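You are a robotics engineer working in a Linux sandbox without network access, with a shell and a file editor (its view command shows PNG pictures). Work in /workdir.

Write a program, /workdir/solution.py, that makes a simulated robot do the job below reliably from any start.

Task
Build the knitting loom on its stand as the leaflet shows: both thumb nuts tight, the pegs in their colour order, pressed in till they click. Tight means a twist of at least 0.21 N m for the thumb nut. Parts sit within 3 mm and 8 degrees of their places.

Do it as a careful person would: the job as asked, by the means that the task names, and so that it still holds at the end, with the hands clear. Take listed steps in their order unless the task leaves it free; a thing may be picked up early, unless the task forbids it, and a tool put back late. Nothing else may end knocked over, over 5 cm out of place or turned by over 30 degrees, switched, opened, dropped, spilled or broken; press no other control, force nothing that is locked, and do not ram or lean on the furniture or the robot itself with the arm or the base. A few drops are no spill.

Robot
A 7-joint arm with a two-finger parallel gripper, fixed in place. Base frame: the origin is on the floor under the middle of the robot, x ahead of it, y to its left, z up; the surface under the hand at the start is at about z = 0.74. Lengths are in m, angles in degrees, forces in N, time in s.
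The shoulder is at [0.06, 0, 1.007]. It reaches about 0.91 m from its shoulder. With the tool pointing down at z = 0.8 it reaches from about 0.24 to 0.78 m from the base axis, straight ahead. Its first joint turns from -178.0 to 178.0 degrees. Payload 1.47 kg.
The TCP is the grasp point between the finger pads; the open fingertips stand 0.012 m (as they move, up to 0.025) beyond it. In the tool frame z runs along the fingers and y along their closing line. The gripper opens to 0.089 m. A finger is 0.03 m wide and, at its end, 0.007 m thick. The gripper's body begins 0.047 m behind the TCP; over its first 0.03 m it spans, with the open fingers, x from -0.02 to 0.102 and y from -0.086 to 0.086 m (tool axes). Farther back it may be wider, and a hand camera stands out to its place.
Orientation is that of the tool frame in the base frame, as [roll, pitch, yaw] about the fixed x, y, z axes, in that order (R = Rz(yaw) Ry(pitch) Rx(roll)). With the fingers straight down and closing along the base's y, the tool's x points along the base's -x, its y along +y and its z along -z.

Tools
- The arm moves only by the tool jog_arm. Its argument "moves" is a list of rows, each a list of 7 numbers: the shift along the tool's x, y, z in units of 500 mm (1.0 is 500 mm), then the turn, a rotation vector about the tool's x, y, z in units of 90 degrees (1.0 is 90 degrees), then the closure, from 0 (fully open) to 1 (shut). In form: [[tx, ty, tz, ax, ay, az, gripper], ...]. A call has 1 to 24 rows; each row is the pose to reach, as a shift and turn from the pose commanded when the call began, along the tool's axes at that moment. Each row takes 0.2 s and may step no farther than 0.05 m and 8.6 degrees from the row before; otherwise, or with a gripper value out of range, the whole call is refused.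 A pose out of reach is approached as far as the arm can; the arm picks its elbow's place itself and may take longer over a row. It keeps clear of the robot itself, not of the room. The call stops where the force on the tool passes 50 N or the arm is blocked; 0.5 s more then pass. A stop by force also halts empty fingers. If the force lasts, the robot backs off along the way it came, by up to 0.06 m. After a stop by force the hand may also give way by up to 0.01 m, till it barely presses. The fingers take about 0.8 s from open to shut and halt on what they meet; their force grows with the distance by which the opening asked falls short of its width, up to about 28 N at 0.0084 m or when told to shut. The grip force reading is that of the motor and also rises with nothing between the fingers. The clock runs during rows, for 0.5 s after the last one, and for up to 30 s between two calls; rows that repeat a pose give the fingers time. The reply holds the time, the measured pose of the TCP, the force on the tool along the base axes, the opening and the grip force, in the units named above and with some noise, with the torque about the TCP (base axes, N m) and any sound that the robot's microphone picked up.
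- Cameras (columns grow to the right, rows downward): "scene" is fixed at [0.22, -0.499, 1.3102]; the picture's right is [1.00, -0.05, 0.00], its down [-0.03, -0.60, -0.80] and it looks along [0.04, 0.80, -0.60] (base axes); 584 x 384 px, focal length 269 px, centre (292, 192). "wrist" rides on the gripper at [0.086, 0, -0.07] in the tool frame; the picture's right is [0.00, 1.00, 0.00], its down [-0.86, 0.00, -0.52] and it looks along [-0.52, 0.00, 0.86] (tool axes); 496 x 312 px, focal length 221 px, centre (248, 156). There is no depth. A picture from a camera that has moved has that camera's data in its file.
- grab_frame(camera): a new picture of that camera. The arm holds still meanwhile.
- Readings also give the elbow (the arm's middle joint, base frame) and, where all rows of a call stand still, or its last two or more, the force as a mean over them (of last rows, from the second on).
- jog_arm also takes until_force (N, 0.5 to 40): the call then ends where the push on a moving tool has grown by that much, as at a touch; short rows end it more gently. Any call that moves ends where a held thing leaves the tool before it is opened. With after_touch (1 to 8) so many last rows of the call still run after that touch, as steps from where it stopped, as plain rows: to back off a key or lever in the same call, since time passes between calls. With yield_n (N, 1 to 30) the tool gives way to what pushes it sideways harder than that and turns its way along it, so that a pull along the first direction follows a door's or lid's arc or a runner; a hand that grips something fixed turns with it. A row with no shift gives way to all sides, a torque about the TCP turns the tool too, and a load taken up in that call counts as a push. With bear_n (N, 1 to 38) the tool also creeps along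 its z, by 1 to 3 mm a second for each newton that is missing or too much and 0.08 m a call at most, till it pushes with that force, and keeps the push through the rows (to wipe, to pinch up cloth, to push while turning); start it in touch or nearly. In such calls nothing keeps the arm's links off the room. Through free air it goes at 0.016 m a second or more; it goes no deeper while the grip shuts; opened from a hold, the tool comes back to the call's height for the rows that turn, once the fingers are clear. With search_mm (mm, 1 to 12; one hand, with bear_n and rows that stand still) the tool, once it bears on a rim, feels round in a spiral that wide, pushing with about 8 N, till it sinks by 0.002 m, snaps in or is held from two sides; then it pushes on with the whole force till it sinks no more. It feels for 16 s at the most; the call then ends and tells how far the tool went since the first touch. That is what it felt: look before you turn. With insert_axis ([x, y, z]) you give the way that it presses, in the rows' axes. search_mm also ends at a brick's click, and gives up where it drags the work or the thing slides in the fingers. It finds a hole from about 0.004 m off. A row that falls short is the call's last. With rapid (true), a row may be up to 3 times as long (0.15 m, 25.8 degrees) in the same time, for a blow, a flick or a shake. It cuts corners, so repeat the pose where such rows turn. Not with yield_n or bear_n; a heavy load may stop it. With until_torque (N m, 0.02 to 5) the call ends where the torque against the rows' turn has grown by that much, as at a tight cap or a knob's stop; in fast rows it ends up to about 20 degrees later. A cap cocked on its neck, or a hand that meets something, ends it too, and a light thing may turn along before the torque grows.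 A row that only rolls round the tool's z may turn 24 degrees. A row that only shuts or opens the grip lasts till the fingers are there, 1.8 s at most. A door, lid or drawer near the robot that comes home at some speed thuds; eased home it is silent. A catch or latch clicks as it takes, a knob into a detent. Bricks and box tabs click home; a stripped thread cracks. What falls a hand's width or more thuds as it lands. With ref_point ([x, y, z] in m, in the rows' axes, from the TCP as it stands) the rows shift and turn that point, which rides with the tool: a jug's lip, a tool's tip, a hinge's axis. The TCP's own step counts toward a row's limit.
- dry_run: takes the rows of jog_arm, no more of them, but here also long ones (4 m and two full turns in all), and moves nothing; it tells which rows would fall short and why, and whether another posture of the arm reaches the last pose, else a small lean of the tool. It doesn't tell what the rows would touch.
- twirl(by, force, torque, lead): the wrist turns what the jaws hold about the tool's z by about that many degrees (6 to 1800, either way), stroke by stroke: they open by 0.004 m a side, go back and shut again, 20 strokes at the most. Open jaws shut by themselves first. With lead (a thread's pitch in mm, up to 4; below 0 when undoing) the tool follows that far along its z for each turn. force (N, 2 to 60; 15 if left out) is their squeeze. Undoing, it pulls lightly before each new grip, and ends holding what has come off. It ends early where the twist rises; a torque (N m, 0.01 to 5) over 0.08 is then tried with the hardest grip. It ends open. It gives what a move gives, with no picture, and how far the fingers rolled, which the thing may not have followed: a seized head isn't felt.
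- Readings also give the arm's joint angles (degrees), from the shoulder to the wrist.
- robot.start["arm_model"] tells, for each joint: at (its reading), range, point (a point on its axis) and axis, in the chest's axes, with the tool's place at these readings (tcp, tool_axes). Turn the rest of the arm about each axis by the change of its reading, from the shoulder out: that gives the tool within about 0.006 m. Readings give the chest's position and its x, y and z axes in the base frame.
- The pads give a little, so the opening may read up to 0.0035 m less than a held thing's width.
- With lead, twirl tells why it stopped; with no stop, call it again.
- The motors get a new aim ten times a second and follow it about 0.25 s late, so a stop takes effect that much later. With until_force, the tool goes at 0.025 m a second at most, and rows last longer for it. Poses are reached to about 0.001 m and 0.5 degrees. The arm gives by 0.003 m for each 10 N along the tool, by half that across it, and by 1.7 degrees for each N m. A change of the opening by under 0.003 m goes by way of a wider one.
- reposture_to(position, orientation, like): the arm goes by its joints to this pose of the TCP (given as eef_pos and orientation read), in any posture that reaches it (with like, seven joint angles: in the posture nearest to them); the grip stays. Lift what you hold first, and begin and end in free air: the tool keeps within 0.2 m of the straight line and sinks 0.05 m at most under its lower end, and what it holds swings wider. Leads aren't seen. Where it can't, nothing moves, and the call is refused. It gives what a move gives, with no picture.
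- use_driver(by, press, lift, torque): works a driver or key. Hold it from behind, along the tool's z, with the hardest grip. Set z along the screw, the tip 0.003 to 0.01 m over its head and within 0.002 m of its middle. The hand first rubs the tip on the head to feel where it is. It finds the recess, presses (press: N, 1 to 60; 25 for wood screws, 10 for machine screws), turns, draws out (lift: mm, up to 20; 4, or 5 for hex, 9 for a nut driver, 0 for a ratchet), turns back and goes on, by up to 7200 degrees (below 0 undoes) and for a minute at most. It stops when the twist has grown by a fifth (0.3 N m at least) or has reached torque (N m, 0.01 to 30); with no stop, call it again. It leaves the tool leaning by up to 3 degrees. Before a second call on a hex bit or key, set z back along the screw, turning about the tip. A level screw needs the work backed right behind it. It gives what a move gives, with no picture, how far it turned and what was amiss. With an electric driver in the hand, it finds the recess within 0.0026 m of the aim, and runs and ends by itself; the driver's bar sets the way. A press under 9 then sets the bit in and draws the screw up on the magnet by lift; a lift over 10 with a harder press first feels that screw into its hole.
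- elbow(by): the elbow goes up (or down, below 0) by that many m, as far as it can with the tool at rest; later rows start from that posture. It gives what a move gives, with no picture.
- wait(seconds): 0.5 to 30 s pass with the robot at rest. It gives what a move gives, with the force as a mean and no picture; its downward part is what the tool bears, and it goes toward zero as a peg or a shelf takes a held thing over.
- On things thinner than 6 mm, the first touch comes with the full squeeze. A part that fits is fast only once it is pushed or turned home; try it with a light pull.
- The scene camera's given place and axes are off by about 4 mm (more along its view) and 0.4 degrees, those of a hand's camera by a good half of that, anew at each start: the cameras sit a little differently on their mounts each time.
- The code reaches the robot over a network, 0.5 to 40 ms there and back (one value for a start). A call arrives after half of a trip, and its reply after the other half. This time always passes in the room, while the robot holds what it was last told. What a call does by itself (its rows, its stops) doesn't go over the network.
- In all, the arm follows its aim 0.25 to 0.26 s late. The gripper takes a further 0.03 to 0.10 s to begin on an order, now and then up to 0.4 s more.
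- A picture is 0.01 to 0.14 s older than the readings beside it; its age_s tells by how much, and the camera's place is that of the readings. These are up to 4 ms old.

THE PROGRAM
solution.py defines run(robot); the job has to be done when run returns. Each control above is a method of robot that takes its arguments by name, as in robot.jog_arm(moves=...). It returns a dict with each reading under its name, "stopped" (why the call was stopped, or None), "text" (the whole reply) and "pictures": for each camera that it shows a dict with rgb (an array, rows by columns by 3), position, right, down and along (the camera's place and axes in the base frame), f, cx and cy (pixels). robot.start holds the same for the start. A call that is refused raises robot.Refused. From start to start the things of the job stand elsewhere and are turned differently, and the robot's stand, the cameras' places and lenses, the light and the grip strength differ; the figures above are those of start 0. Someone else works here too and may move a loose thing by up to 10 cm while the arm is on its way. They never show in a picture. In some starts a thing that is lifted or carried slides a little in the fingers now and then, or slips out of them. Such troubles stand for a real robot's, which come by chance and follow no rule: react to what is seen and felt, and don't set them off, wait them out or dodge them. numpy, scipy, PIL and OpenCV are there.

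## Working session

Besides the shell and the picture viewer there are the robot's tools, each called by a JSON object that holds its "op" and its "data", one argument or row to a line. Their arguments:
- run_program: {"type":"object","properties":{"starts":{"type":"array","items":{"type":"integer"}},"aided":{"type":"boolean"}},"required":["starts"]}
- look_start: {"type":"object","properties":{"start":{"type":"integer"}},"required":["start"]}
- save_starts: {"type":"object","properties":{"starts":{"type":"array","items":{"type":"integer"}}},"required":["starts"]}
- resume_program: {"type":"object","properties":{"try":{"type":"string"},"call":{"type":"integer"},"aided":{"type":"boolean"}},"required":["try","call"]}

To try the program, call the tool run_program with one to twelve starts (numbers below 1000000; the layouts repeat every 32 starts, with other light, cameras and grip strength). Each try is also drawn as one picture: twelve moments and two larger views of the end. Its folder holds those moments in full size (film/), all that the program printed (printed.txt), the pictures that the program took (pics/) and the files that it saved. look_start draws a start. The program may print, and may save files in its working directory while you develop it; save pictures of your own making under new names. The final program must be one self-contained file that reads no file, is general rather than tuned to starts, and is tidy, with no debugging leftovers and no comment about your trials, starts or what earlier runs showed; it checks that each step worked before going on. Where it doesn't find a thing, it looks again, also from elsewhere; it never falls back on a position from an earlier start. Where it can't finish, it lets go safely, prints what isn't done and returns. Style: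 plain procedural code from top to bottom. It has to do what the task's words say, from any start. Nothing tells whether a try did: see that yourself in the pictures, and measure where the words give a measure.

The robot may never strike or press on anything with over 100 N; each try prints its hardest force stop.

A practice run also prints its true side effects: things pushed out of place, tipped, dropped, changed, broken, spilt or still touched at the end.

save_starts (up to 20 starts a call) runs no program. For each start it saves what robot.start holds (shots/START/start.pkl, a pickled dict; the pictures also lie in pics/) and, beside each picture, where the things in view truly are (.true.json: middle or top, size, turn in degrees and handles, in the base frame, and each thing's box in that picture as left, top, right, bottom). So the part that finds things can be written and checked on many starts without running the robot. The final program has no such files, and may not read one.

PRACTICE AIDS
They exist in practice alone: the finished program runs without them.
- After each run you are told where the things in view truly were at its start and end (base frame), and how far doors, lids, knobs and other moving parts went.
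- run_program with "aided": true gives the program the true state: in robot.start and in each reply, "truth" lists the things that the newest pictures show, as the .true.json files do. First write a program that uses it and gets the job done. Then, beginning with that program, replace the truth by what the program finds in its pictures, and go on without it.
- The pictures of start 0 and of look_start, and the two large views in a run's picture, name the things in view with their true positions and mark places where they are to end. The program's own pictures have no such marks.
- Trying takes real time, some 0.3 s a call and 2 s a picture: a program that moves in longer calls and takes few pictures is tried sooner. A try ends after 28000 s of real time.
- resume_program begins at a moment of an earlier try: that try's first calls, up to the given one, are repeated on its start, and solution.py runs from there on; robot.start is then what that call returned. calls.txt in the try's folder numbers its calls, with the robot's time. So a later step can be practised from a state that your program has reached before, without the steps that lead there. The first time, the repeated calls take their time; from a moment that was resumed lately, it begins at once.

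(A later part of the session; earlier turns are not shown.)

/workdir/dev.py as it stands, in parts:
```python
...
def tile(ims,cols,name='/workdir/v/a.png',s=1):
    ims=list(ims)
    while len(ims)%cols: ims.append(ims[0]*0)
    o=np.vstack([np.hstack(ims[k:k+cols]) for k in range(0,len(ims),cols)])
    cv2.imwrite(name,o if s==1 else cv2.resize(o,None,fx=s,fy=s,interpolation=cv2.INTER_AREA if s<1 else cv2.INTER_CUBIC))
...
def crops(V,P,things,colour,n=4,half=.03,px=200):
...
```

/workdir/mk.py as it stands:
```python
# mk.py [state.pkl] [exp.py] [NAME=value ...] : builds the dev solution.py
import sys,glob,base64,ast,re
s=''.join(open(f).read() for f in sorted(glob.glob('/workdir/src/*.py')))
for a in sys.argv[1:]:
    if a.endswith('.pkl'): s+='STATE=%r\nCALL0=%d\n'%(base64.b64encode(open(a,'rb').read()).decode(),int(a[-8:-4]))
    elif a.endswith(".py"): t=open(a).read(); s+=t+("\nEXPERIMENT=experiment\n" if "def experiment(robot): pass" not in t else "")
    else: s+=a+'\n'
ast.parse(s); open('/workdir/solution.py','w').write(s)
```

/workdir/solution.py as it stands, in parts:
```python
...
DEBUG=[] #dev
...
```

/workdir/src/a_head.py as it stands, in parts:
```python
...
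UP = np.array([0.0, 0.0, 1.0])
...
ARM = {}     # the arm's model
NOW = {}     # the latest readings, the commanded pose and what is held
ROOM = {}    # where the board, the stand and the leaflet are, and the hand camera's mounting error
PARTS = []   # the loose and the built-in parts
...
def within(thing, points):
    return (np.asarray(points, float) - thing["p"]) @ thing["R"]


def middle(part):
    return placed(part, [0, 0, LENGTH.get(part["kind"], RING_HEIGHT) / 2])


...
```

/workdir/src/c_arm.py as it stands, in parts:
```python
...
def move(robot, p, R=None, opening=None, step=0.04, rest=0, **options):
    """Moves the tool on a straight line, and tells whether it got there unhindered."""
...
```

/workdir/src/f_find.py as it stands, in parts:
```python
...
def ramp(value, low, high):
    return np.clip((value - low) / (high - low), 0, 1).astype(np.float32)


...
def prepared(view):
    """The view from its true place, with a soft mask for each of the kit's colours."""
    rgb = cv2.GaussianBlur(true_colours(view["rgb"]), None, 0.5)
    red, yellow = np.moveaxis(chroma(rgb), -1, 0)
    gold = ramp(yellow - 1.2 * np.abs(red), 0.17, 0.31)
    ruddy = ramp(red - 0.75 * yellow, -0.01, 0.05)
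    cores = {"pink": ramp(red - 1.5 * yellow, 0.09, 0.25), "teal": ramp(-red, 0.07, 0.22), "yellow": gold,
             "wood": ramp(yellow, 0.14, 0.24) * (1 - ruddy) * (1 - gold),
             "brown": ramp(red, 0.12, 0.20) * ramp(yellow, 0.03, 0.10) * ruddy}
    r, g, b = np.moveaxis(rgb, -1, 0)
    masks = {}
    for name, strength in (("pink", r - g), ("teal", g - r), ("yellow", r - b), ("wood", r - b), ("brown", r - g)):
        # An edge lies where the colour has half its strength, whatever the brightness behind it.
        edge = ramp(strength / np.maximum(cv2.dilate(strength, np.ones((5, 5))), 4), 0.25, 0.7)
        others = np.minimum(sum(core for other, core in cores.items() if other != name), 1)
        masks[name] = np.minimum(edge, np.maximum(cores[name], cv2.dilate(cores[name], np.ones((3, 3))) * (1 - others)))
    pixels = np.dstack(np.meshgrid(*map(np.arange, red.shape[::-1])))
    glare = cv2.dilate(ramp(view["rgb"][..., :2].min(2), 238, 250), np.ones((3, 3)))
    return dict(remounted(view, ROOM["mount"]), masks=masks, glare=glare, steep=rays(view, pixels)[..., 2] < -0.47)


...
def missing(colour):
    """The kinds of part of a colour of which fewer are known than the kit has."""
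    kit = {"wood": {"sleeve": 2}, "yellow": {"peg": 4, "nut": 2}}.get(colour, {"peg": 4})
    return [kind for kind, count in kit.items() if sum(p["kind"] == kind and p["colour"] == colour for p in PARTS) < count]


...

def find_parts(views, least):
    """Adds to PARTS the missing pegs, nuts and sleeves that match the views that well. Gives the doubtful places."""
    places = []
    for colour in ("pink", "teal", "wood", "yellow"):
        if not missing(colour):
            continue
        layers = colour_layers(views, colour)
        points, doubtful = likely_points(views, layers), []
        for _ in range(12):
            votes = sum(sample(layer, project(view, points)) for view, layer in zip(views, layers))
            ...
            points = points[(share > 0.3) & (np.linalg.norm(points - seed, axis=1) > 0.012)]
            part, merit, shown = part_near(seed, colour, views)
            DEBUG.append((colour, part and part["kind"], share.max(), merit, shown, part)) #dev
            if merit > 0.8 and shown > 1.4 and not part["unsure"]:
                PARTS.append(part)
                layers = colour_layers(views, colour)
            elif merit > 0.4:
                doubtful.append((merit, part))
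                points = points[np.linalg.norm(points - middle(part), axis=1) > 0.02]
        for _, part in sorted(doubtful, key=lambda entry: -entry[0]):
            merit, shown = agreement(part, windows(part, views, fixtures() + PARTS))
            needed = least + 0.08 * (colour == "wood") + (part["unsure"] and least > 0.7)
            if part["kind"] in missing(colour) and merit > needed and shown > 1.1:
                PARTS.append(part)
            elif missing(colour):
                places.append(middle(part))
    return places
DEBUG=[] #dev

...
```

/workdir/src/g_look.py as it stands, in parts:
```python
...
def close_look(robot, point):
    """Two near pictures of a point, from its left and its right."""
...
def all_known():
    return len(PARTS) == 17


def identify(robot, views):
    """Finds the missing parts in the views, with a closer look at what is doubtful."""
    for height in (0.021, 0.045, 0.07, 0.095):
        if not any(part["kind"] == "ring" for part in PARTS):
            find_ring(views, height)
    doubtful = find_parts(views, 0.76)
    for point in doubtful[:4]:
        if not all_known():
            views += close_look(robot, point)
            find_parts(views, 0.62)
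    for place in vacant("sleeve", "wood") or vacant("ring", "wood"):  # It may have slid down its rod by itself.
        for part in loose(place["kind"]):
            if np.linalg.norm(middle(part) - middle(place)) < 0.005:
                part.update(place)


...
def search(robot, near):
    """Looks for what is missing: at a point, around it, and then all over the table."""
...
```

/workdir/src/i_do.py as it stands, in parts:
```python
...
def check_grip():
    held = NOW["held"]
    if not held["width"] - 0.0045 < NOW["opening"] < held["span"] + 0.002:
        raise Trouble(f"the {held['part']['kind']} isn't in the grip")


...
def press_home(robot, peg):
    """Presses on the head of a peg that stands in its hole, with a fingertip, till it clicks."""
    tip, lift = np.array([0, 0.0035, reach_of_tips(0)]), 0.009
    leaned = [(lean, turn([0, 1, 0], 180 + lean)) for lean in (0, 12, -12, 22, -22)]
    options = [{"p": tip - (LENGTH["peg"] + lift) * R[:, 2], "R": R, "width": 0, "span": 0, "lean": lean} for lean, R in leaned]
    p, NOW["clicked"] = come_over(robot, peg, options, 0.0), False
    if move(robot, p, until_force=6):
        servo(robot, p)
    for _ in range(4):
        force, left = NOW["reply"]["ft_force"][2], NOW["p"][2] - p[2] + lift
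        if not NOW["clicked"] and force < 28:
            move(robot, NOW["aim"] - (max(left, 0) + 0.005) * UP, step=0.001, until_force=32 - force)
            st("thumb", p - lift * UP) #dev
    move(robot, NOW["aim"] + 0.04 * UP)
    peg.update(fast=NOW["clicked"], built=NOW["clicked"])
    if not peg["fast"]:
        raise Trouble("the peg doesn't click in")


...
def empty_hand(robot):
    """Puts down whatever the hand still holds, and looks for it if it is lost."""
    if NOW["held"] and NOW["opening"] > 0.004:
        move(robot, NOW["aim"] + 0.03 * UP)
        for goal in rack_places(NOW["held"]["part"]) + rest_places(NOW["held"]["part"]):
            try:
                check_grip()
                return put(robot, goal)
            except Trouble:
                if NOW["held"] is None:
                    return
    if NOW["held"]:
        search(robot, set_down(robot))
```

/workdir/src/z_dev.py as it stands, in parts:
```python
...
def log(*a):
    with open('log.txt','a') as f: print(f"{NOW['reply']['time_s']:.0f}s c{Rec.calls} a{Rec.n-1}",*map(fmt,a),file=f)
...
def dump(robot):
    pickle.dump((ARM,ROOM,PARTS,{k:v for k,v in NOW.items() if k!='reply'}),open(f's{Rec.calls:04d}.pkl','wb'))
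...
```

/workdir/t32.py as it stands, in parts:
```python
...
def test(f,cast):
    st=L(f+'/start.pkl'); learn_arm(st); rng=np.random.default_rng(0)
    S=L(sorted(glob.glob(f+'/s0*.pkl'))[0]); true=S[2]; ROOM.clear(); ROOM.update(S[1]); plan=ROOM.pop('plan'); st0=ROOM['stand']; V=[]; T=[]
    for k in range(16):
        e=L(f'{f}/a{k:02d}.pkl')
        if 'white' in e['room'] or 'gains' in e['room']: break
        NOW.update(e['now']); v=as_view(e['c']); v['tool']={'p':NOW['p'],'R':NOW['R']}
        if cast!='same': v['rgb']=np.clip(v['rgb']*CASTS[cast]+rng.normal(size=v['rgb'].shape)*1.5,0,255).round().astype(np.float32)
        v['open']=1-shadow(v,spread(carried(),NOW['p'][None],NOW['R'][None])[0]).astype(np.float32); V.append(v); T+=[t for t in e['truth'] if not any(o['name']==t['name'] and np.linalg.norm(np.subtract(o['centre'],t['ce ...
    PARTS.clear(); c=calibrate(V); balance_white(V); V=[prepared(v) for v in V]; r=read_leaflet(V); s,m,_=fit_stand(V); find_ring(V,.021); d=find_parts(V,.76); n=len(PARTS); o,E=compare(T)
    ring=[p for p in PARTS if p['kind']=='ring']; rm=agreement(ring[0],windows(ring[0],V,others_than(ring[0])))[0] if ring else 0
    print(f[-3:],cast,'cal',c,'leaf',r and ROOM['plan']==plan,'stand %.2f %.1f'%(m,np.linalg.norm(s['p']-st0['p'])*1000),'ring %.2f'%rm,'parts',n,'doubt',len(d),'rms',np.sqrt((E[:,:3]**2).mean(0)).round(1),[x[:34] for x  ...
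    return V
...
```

```bash
cd /workdir && export OMP_NUM_THREADS=1 && cat > t33.py <<'E'
from t32 import *
n,c=sys.argv[1].split(':'); col=sys.argv[2]
V=test(glob.glob(f'runs/02[79]_start{n}')[0],c)
print(ROOM['gains'])
ims=[]
for d in DEBUG:
    if isinstance(d,tuple) and len(d)==6 and d[0]==col and d[5] is not None:
        print(d[0],d[1],'share %.2f merit %.2f shown %.2f'%d[2:5],within(ROOM['board'],middle(d[5])).round(3))
        if len(ims)<48: ims+=crops(V,middle(d[5]),[d[5]],col,4,px=160)
tile(ims,8)
pickle.dump((V,dict(ROOM),list(PARTS),dict(ARM)),open('tmp/cur.pkl','wb'))
E
time python3 t33.py 169:same teal
```

```text
169 same cal True leaf True stand 0.98 1.6 ring 0.92 parts 14 doubt 10 rms [0.4 0.4 0.4] ['MISS teal peg [0.619, 0.375, 0.763', 'MISS teal peg [0.47, 0.086, 0.763]', 'MISS teal peg [0.667, -0.043, 0.76']
[0.8214 1.     1.1321]
teal peg share 0.85 merit 0.85 shown 5.69 [0.322 0.158 0.024]
teal peg share 0.84 merit 0.77 shown 4.24 [ 0.129 -0.15   0.024]
teal peg share 0.83 merit 0.77 shown 5.45 [0.03  0.16  0.024]
teal peg share 0.74 merit 0.75 shown 2.07 [ 0.359 -0.102  0.024]
teal peg share 0.41 merit 0.76 shown 4.77 [0.03  0.16  0.024]
teal peg share 0.41 merit 0.77 shown 5.46 [0.03  0.16  0.024]
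teal peg share 0.37 merit 0.75 shown 2.08 [ 0.359 -0.102  0.024]
teal peg share 0.36 merit 0.74 shown 2.07 [ 0.359 -0.102  0.024]
teal peg share 0.33 merit 0.77 shown 4.23 [ 0.129 -0.15   0.024]
teal peg share 0.33 merit 0.77 shown 5.45 [0.03  0.16  0.024]
teal peg share 0.32 merit 0.77 shown 5.45 [0.03  0.16  0.024]
real	0m32.364s
user	0m29.497s
sys	0m0.724s
```

View /workdir/v/a.png

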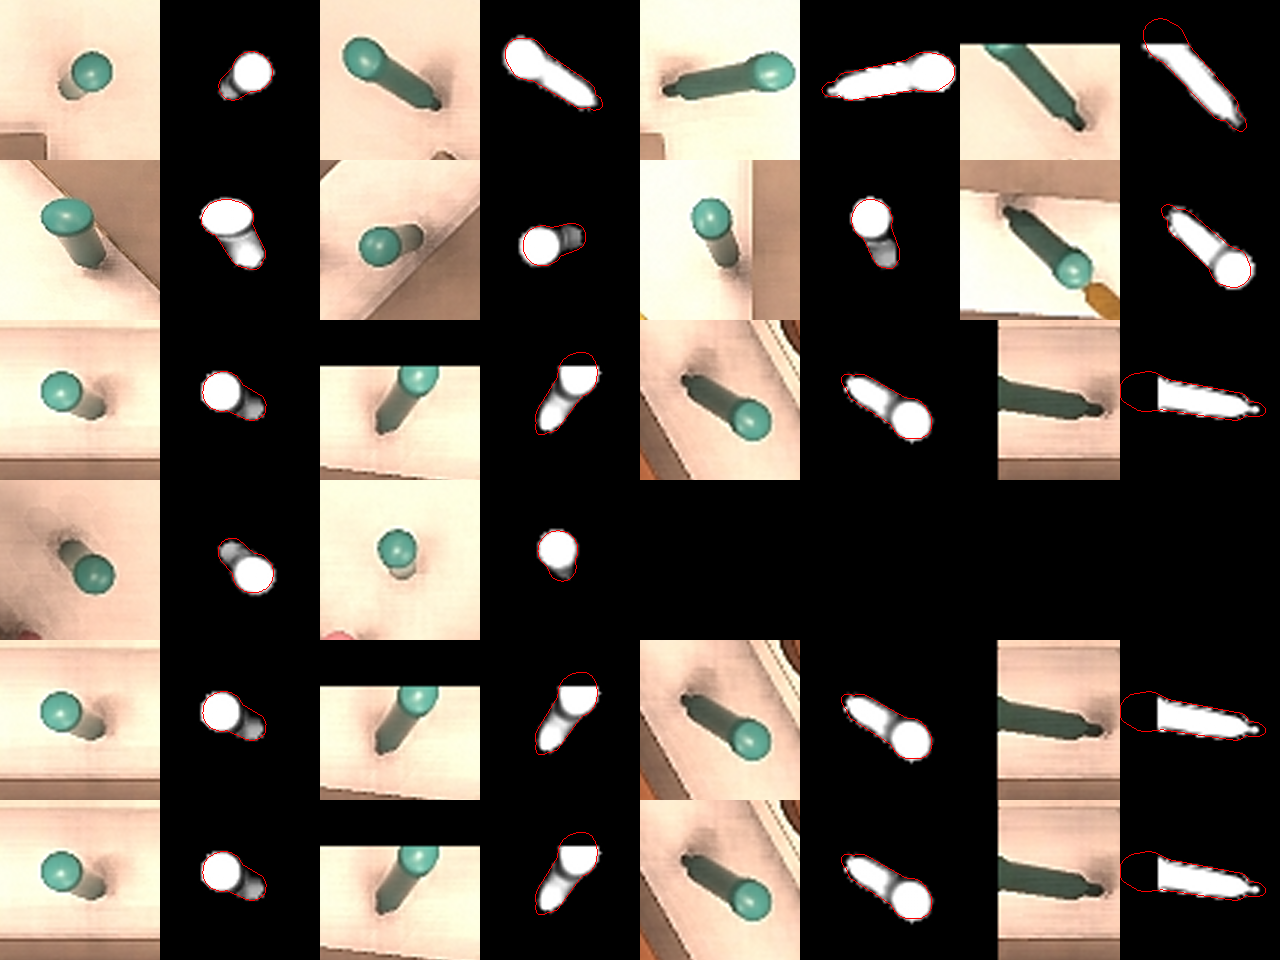

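```bash
cd /workdir && export OMP_NUM_THREADS=1 && (python3 t33.py 174:bright wood; cp v/a.png v/b.png; python3 t33.py 174:bright pink)
```

```text
174 bright cal True leaf True stand 0.97 0.1 ring 0.87 parts 10 doubt 32 rms [0.5 0.5 0.7] ['MISS wood sleeve [0.321, 0.218, 0.', 'MISS wood sleeve [0.223, 0.395, 0.', 'MISS yellow nut [0.218, 0.331, 0.7', 'yellow nut e[0.5 0.6 0.8] tilt 46/', 'MISS pink peg [0.405, 0.222, 0.755', 'MISS pink peg [0.258, 0.369, 0.755', 'MISS teal peg [0.558, 0.118, 0.763', 'MISS pink peg [0.395, 0.151, 0.763']
[0.9501 1.     1.1215]
wood sleeve share 0.81 merit 0.75 shown 3.05 [ 0.131 -0.162  0.027]
wood sleeve share 0.81 merit 0.74 shown 3.03 [ 0.131 -0.161  0.027]
wood sleeve share 0.77 merit 0.75 shown 3.05 [ 0.131 -0.162  0.027]
wood sleeve share 0.77 merit 0.76 shown 2.08 [-0.066 -0.106  0.036]
wood sleeve share 0.75 merit 0.76 shown 2.09 [-0.065 -0.106  0.036]
wood sleeve share 0.72 merit 0.75 shown 3.05 [ 0.131 -0.162  0.027]
wood sleeve share 0.67 merit 0.75 shown 2.08 [-0.066 -0.106  0.036]
wood sleeve share 0.67 merit 0.76 shown 2.09 [-0.066 -0.106  0.036]
wood sleeve share 0.65 merit 0.74 shown 3.04 [ 0.131 -0.161  0.027]
wood sleeve share 0.64 merit 0.75 shown 2.08 [-0.066 -0.106  0.036]
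wood sleeve share 0.62 merit 0.75 shown 2.09 [-0.066 -0.106  0.036]
wood sleeve share 0.59 merit 0.75 shown 3.05 [ 0.131 -0.162  0.027]
174 bright cal True leaf True stand 0.97 0.1 ring 0.87 parts 10 doubt 32 rms [0.5 0.5 0.7] ['MISS wood sleeve [0.321, 0.218, 0.', 'MISS wood sleeve [0.223, 0.395, 0.', 'MISS yellow nut [0.218, 0.331, 0.7', 'yellow nut e[0.5 0.6 0.8] tilt 46/', 'MISS pink peg [0.405, 0.222, 0.755', 'MISS pink peg [0.258, 0.369, 0.755', 'MISS teal peg [0.558, 0.118, 0.763', 'MISS pink peg [0.395, 0.151, 0.763']
[0.9501 1.     1.1215]
pink peg share 0.80 merit 0.78 shown 5.25 [ 0.229 -0.157  0.024]
pink peg share 0.71 merit 0.84 shown 3.68 [ 0.341 -0.114  0.024]
pink peg share 0.66 merit 0.64 shown 5.04 [ 0.186 -0.099  0.016]
pink peg share 0.65 merit 0.73 shown 2.14 [-0.02  -0.099  0.018]
pink peg share 0.58 merit 0.62 shown 4.77 [ 0.186 -0.099  0.016]
pink peg share 0.57 merit 0.73 shown 2.13 [-0.021 -0.099  0.018]
pink peg share 0.56 merit 0.67 shown 2.23 [-0.018 -0.098  0.024]
pink peg share 0.53 merit 0.78 shown 5.26 [ 0.229 -0.157  0.024]
pink peg share 0.52 merit 0.69 shown 2.17 [-0.019 -0.098  0.022]
pink peg share 0.52 merit 0.72 shown 2.13 [-0.021 -0.099  0.016]
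pink peg share 0.51 merit 0.61 shown 2.43 [-0.012 -0.095  0.03 ]
pink peg share 0.49 merit 0.72 shown 2.15 [-0.02  -0.099  0.019]
```

View /workdir/v/b.png

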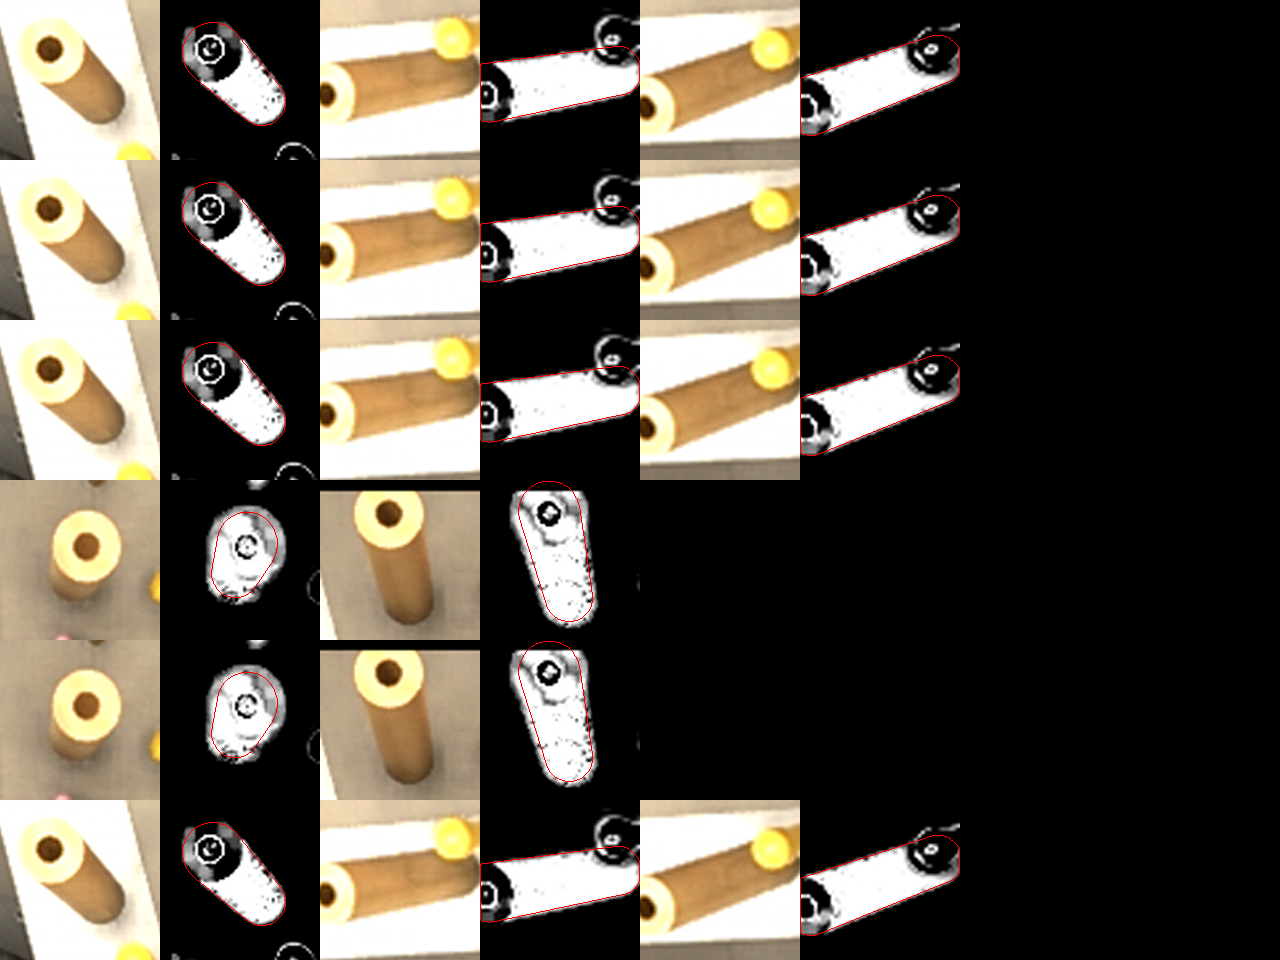

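View /workdir/v/a.png

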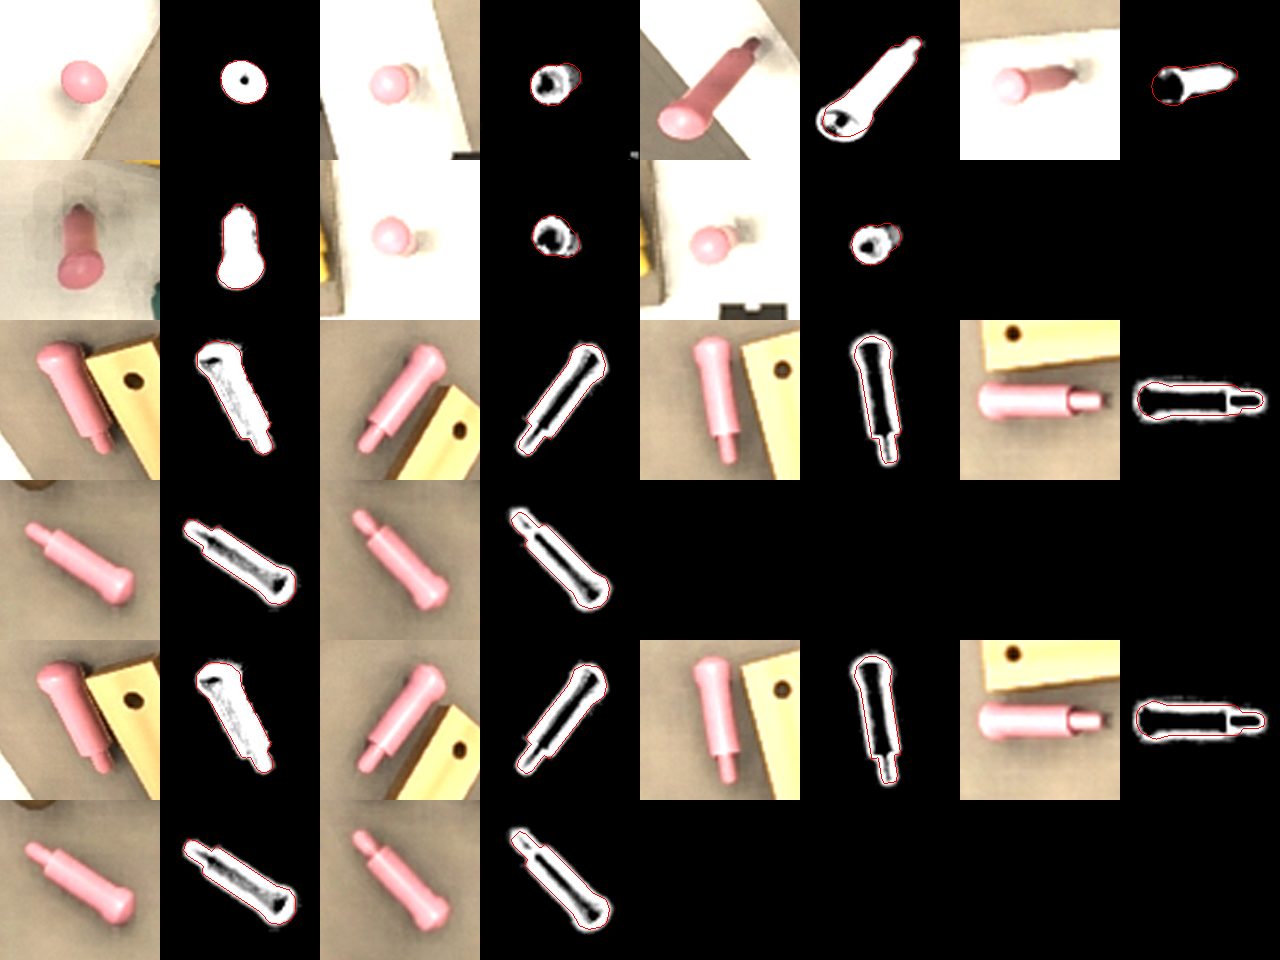

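```bash
cd /workdir && export OMP_NUM_THREADS=1 && cp -r src old/src_ctx7_start && python3 - <<'E'
import re
f='src/f_find.py'; s=open(f).read()
s=s.replace('''    masks = {}
    for name, strength''','''    masks, clipped = {}, ramp(view["rgb"].max(2), 238, 250)
    for name, strength''')
s=s.replace('''        masks[name] = np.minimum(edge, np.maximum(cores[name], cv2.dilate(cores[name], np.ones((3, 3))) * (1 - others)))
''','''        mask = np.minimum(edge, np.maximum(cores[name], cv2.dilate(cores[name], np.ones((3, 3))) * (1 - others)))
        highlights = clipped * (1 - others) * cv2.morphologyEx(mask, cv2.MORPH_CLOSE, np.ones((7, 7)))
        masks[name] = np.maximum(mask, highlights)
''')
s=s.replace('''                points = points[np.linalg.norm(points - middle(part), axis=1) > 0.02]
''','''                points = points[np.linalg.norm(points - middle(part), axis=1) > 0.02]
''')
open(f,'w').write(s)
f='src/g_look.py'; s=open(f).read()
s=s.replace('''    doubtful = find_parts(views, 0.76)
    for point in doubtful[:4]:
        if not all_known():
            views += close_look(robot, point)
            find_parts(views, 0.62)
''','''    doubtful, visited = find_parts(views, 0.76), []
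    while len(visited) < 6 and not all_known():
        fresh = [point for point in doubtful if all(np.linalg.norm(point - other) > 0.03 for other in visited)]
        if not fresh:
            break
        visited.append(fresh[0])
        views += close_look(robot, fresh[0])
        doubtful = find_parts(views, 0.62)
''')
open(f,'w').write(s)
f='t32.py'; s=open(f).read()
s=s.replace("d=find_parts(V,.76); n=len(PARTS);","d=find_parts(V,.76); n=len(PARTS); n=(n,n if n==17 else (find_parts(V,.62),len(PARTS))[1]);")
open(f,'w').write(s)
E
(python3 t32.py 169:same 174:same 174:bright 174:red 174:blue 128:same 129:same 134:same 138:same 153:same 156:same 164:same > tmp/o1.txt &
python3 t32.py 165:same 167:same 171:same 172:same 173:same 185:same 188:same 190:same 191:same 174:amber 174:cyan 174:dark > tmp/o2.txt; wait); cat tmp/o1.txt tmp/o2.txt | cut -c1-230
```

```text
169 same cal True leaf True stand 0.98 1.7 ring 0.92 parts (14, 17) doubt 10 rms [0.4 0.4 0.4] []
174 same cal True leaf True stand 0.97 0.0 ring 0.93 parts (15, 16) doubt 8 rms [0.6 0.5 1. ] ['MISS yellow nut [0.218, 0.331, 0.7', 'yellow nut e[-1.5 -1.   3. ] tilt ']
174 bright cal True leaf True stand 0.97 0.1 ring 0.90 parts (14, 16) doubt 20 rms [0.6 0.5 0.7] ['MISS yellow nut [0.218, 0.331, 0.7', 'yellow nut e[0.5 0.6 0.9] tilt 45/']
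174 red cal True leaf True stand 0.96 0.1 ring 0.92 parts (14, 16) doubt 17 rms [0.6 0.5 0.7] ['MISS yellow nut [0.218, 0.331, 0.7', 'yellow nut e[0.7 0.8 0.8] tilt 47/']
174 blue cal True leaf True stand 0.97 0.2 ring 0.92 parts (15, 16) doubt 5 rms [0.6 0.5 0.7] ['MISS yellow nut [0.218, 0.331, 0.7', 'pink peg e[ 1.  -0.1  1.3] tilt 91']
128 same cal True leaf True stand 0.98 0.1 ring 0.90 parts (17, 17) doubt 0 rms [0.5 0.5 0.5] []
129 same cal True leaf True stand 0.98 0.1 ring 0.92 parts (17, 17) doubt 0 rms [0.4 0.5 0.7] []
134 same cal True leaf True stand 0.97 0.2 ring 0.93 parts (15, 17) doubt 4 rms [0.6 0.6 0.9] ['wood sleeve e[ 0.1 -0.4  2.6] tilt', 'MISS yellow nut [0.458, 0.223, 0.7']
138 same cal True leaf True stand 0.98 0.0 ring 0.92 parts (17, 17) doubt 0 rms [0.5 0.4 0.8] []
153 same cal True leaf True stand 0.98 0.1 ring 0.93 parts (17, 17) doubt 4 rms [0.4 0.5 0.7] ['yellow nut e[-0.8 -0.9  1. ] tilt ', 'teal peg e[0.  0.8 1.1] tilt 91/87']
156 same cal True leaf True stand 0.98 0.9 ring 0.94 parts (17, 17) doubt 0 rms [0.3 0.5 0.9] ['wood sleeve e[ 0.4 -1.3  2. ] tilt']
164 same cal True leaf True stand 0.98 0.2 ring 0.91 parts (17, 17) doubt 0 rms [0.4 0.5 0.4] []
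165 same cal True leaf True stand 0.98 0.1 ring 0.93 parts (16, 17) doubt 7 rms [0.3 0.5 0.6] []
167 same cal True leaf True stand 0.98 0.2 ring 0.93 parts (16, 17) doubt 4 rms [0.9 0.9 2.2] ['yellow nut e[ 3.  -3.4  8.7] tilt ', 'yellow peg e[ 0.4 -0.8  1.4] tilt ']
171 same cal True leaf True stand 0.98 0.0 ring 0.93 parts (17, 17) doubt 0 rms [0.5 0.6 0.4] []
172 same cal True leaf True stand 0.97 0.2 ring 0.92 parts (16, 17) doubt 7 rms [0.4 0.4 0.6] []
173 same cal True leaf True stand 0.98 0.1 ring 0.92 parts (17, 17) doubt 0 rms [0.5 0.5 0.9] ['yellow nut e[0.2 0.4 0.9] tilt 48/', 'teal peg e[0.7 0.4 1. ] tilt 82/87']
185 same cal True leaf True stand 0.97 0.2 ring 0.93 parts (17, 17) doubt 2 rms [0.3 0.4 0.7] []
188 same cal True leaf True stand 0.98 0.1 ring 0.92 parts (17, 17) doubt 0 rms [0.4 0.6 0.4] []
190 same cal True leaf True stand 0.97 0.1 ring 0.92 parts (17, 17) doubt 0 rms [0.5 0.4 0.6] []
191 same cal True leaf True stand 0.98 0.1 ring 0.92 parts (17, 17) doubt 0 rms [0.4 0.4 0.5] []
174 amber cal True leaf True stand 0.95 0.3 ring 0.92 parts (14, 16) doubt 18 rms [0.6 0.6 1. ] ['MISS yellow nut [0.218, 0.331, 0.7', 'yellow nut e[0.8 0.9 1.2] tilt 46/', 'pink peg e[ 1.2 -0.2  2.6] tilt 95']
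174 cyan cal True leaf True stand 0.95 0.2 ring 0.92 parts (16, 16) doubt 6 rms [0.5 0.5 0.7] ['MISS yellow nut [0.218, 0.331, 0.7']
174 dark cal True leaf True stand 0.94 0.5 ring 0.90 parts (14, 16) doubt 22 rms [0.6 0.5 0.6] ['MISS yellow nut [0.218, 0.331, 0.7']
```

```bash
cd /workdir && export OMP_NUM_THREADS=1 && python3 - <<'E'
f='src/f_find.py'; s=open(f).read()
s=s.replace('''def find_parts(views, least):
    """Adds to PARTS the missing pegs, nuts and sleeves that match the views that well. Gives the doubtful places."""''','''def find_parts(views, visited):
    """Adds to PARTS the missing pegs, nuts and sleeves that match the views. Gives the doubtful places.

    At the places that were visited for a close look, a fair match will do."""''')
s=s.replace('''            needed = least + 0.08 * (colour == "wood") + (part["unsure"] and least > 0.7)
            if part["kind"] in missing(colour) and merit > needed and shown > 1.1:
                PARTS.append(part)
            elif missing(colour):
                places.append(middle(part))
''','''            looked = any(np.linalg.norm(middle(part) - point) < 0.03 for point in visited)
            needed = (0.62 if looked else 0.76 + part["unsure"]) + 0.08 * (colour == "wood")
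            if part["kind"] in missing(colour) and merit > needed and shown > 1.1:
                PARTS.append(part)
            elif missing(colour) and not looked:
                places.append((merit, middle(part)))
''')
s=s.replace('''    return places
DEBUG''','''    return [place for _, place in sorted(places, key=lambda entry: -entry[0])]
DEBUG''')
open(f,'w').write(s)
f='src/g_look.py'; s=open(f).read()
s=s.replace('''    doubtful, visited = find_parts(views, 0.76), []
    while len(visited) < 6 and not all_known():
        fresh = [point for point in doubtful if all(np.linalg.norm(point - other) > 0.03 for other in visited)]
        if not fresh:
            break
        visited.append(fresh[0])
        views += close_look(robot, fresh[0])
        doubtful = find_parts(views, 0.62)
''','''    doubtful = find_parts(views, visited)
    for _ in range(9):
        if all_known() or not doubtful:
            break
        visited.append(doubtful[0])
        views += close_look(robot, doubtful[0])
        doubtful = find_parts(views, visited)
''')
s=s.replace('def identify(robot, views):','def identify(robot, views, visited):')
s=s.replace('''    identify(robot, views)
    search(robot, None)''','''    identify(robot, views, [])
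    search(robot, None)''')
s=s.replace('''        identify(robot, views)
        log("search"''','''        identify(robot, views, [])
        log("search"''')
s=s.replace('def identify(robot, views, visited):','def identify(robot, views):').replace('identify(robot, views, [])','identify(robot, views)')
s=s.replace('''    doubtful = find_parts(views, visited)
    for _ in range(9):''','''    visited = []
    doubtful = find_parts(views, visited)
    for _ in range(9):''')
open(f,'w').write(s)
f='t32.py'; s=open(f).read()
s=s.replace("d=find_parts(V,.76)","d=find_parts(V,[])").replace("find_parts(V,.62)","find_parts(V,d)")
open(f,'w').write(s)
E
grep -n "c15[0-9] \|c16[0-9] \|c17[0-9] " runs/029_start164/log.txt | cut -c1-220; sed -n 150,165p runs/029_start164/calls.txt | cut -c1-200; echo; grep -c "snap" runs/029_start191/log.txt; grep "press\|thumb" runs/029_start191/log.txt | cut -c1-200
```

```text
36:232s c155 a33   at [-0.2 -0.1 -0.7]  F [-0.2, 0.4, 0.7] M [-0.04, 0.03, -0.02] w 46.0
37:233s c156 a33   shut [-0.2 -0.3 -0.8]  F [-0.3, -0.4, -0.4] M [0.05, -0.08, 0.03] w 30.6
38:236s c159 a33 TROUBLE the arm was stopped on its way
39:249s c171 a35 search 0 2 16
150 224.6 s grab_frame
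151 228.3 s jog_arm
152 229.4 s jog_arm
153 230.1 s jog_arm
154 230.9 s jog_arm
155 231.6 s jog_arm
156 232.9 s jog_arm
157 234.1 s jog_arm
158 235.8 s reposture_to
159 236.5 s reposture_to
160 238.0 s jog_arm
161 238.8 s jog_arm
162 240.1 s jog_arm
163 242.2 s reposture_to
164 243.1 s reposture_to
165 244.1 s wait

12
688s c270 a54   press  d=-1.1 F [-1.8, -2.5, 11.6] M [-0.05, 0.02, 0.03] w 13.3 heard: snap
716s c288 a56   press  d=-1.3 F [-0.8, -1.7, 10.8] M [-0.02, 0.02, 0.0] w 13.3 heard: snap
748s c308 a58   press  d=-0.1 F [1.5, -0.7, 11.3] M [0.19, -0.24, 0.01] w 13.9 heard: snap
840s c359 a64   press  d=-0.6 F [-1.9, -1.4, 13.6] M [0.1, 0.36, -0.01] w 14.2 heard: snap
869s c378 a66   press  d=-1.3 F [-2.1, -2.0, 11.1] M [-0.01, 0.08, -0.02] w 13.0 heard: snap
902s c396 a68   press  d=-1.0 F [-0.3, -1.2, 14.2] M [-0.06, 0.34, 0.01] w 13.9 heard: snap
946s c421 a70   press  d=-1.3 F [-0.2, -1.1, 12.4] M [-0.25, -0.17, -0.05] w 13.5 heard: snap
1029s c473 a76   press  d=-0.9 F [-0.7, -1.7, 11.7] M [-0.28, -0.07, -0.06] w 13.9 heard: snap
1059s c492 a78   press  d=-1.4 F [-1.6, 0.2, 10.7] M [-0.02, 0.0, 0.02] w 13.2 heard: snap
1095s c518 a80   press  d=-1.2 F [-0.3, -0.5, 9.3] M [-0.01, -0.06, -0.02] w 13.9 heard: snap
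1134s c540 a82   press  d=0.7 F [0.3, 0.6, 9.9] M [0.2, -0.19, 0.03] w 13.8
1160s c558 a85   thumb [1.8 1.3 0.1]  F [-1.3, 0.0, 7.9] M [0.02, 0.03, 0.0] w 0.0 heard: snap
1220s c594 a89   press  d=-0.7 F [-1.4, -2.8, 11.8] M [-0.16, 0.14, 0.01] w 13.8 heard: snap
```

```bash
cd /workdir && sed -n 30,48p runs/029_start164/log.txt | cut -c1-200; ls runs/029_start164 | head -5; ls runs/029_start164/film; sed -n 158,161p runs/029_start164/calls.txt
```

```text
210s c137 a30   lower [ 0.6 -0.7  0.2] d=0.2 F [-0.8, -0.1, -0.2] M [0.02, -0.03, 0.01] w 18.9 stopped in row 6: the force on the tool changed by as much as was asked; the commanded pose now lies on t
211s c138 a30   open   F [0.8, 0.3, -1.0] M [0.01, -0.01, -0.01] w 27.9
218s c145 a32 stand [-0.14 -0.25  0.  ] 0.06 0.99 1.56
218s c145 a32 inspect wsleeve(-0.103,0.050,0.054 t0 az-37) 0.83 2.06
218s c145 a32 inspect wsleeve(0.107,0.053,0.054 t0 az-37) 0.78 2.06
218s c145 a32 MOVE wring(-0.280,-0.018,0.016 t0 az-163) lean 0 w 31 open 46 -> wring(0.002,0.052,0.089 t0 az-37) built 65 real 440
232s c155 a33   at [-0.2 -0.1 -0.7]  F [-0.2, 0.4, 0.7] M [-0.04, 0.03, -0.02] w 46.0
233s c156 a33   shut [-0.2 -0.3 -0.8]  F [-0.3, -0.4, -0.4] M [0.05, -0.08, 0.03] w 30.6
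236s c159 a33 TROUBLE the arm was stopped on its way
249s c171 a35 search 0 2 16
266s c189 a41 search 1 8 17
274s c196 a43 stand [0.13 0.18 0.  ] -0.07 0.99 1.65
274s c196 a43 inspect wsleeve(-0.103,0.051,0.054 t0 az-36) 0.84 2.00
274s c196 a43 inspect wsleeve(0.107,0.054,0.054 t0 az-36) 0.78 2.05
274s c196 a43 MOVE wring(-0.223,0.025,0.016 t0 az-142) lean 0 w 31 open 46 -> wring(0.002,0.052,0.089 t0 az-36) built 70 real 516
287s c206 a44   at [ 0.2 -0.4  0.4]  F [-0.7, 0.8, 0.9] M [0.02, 0.01, 0.01] w 46.4
288s c207 a44   shut [-0.2 -0.4  0.3]  F [0.1, -0.6, 0.4] M [0.07, -0.04, -0.03] w 30.5
290s c208 a44 TROUBLE the ring isn't in the grip
301s c219 a46 search 0 2 17
a00.pkl
a01.pkl
a02.pkl
a03.pkl
a04.pkl
00_0s.png
01_36s.png
02_107s.png
03_137s.png
04_195s.png
05_273s.png
06_376s.png
07_639s.png
08_947s.png
09_1107s.png
10_1302s.png
11_1447s.png
158 235.8 s reposture_to
159 236.5 s reposture_to
160 238.0 s jog_arm
161 238.8 s jog_arm
```

```bash
cd /workdir && export OMP_NUM_THREADS=1 && python3 - <<'E'
f='src/c_arm.py'; s=open(f).read()
s=s.replace('''    except Trouble:
        ROOM["failed"].append((stance["p"], stance["R"]))
        raise
''','''    except Trouble:
        if NOW["held"]:
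            check_grip()
        ROOM["failed"].append((stance["p"], stance["R"]))
        raise
''')
open(f,'w').write(s)
f='src/i_do.py'; s=open(f).read()
s=s.replace('''        if not NOW["clicked"] and force < 28:
            move(robot, NOW["aim"] - (max(left, 0) + 0.005) * UP, step=0.001, until_force=32 - force)
''','''        wanted = 12 if NOW["clicked"] else 28
        if force < wanted:
            move(robot, NOW["aim"] - (max(left, 0) + 0.005) * UP, step=0.001, until_force=wanted + 4 - force)
''')
open(f,'w').write(s)
E
python3 t32.py 134:same | cut -c1-200; python3 mk.py MAXREAL=7000 MAXTROUBLE=8 && cat lg.sh
```

```text
134 same cal True leaf True stand 0.97 0.2 ring 0.93 parts (15, 17) doubt 4 rms [0.6 0.6 0.9] ['wood sleeve e[ 0.1 -0.4  2.6] tilt', 'MISS yellow nut [0.458, 0.223, 0.7']
# lg.sh folder : compact log
sed -e 's/the force on the tool changed by as much as was asked.*//' -e 's/stopped in row/row/' -e 's/ \+/ /g' -e 's/, /,/g' -e 's/ M \[[^]]*\]//' $1/log.txt | cut -c1-${2:-170}
```

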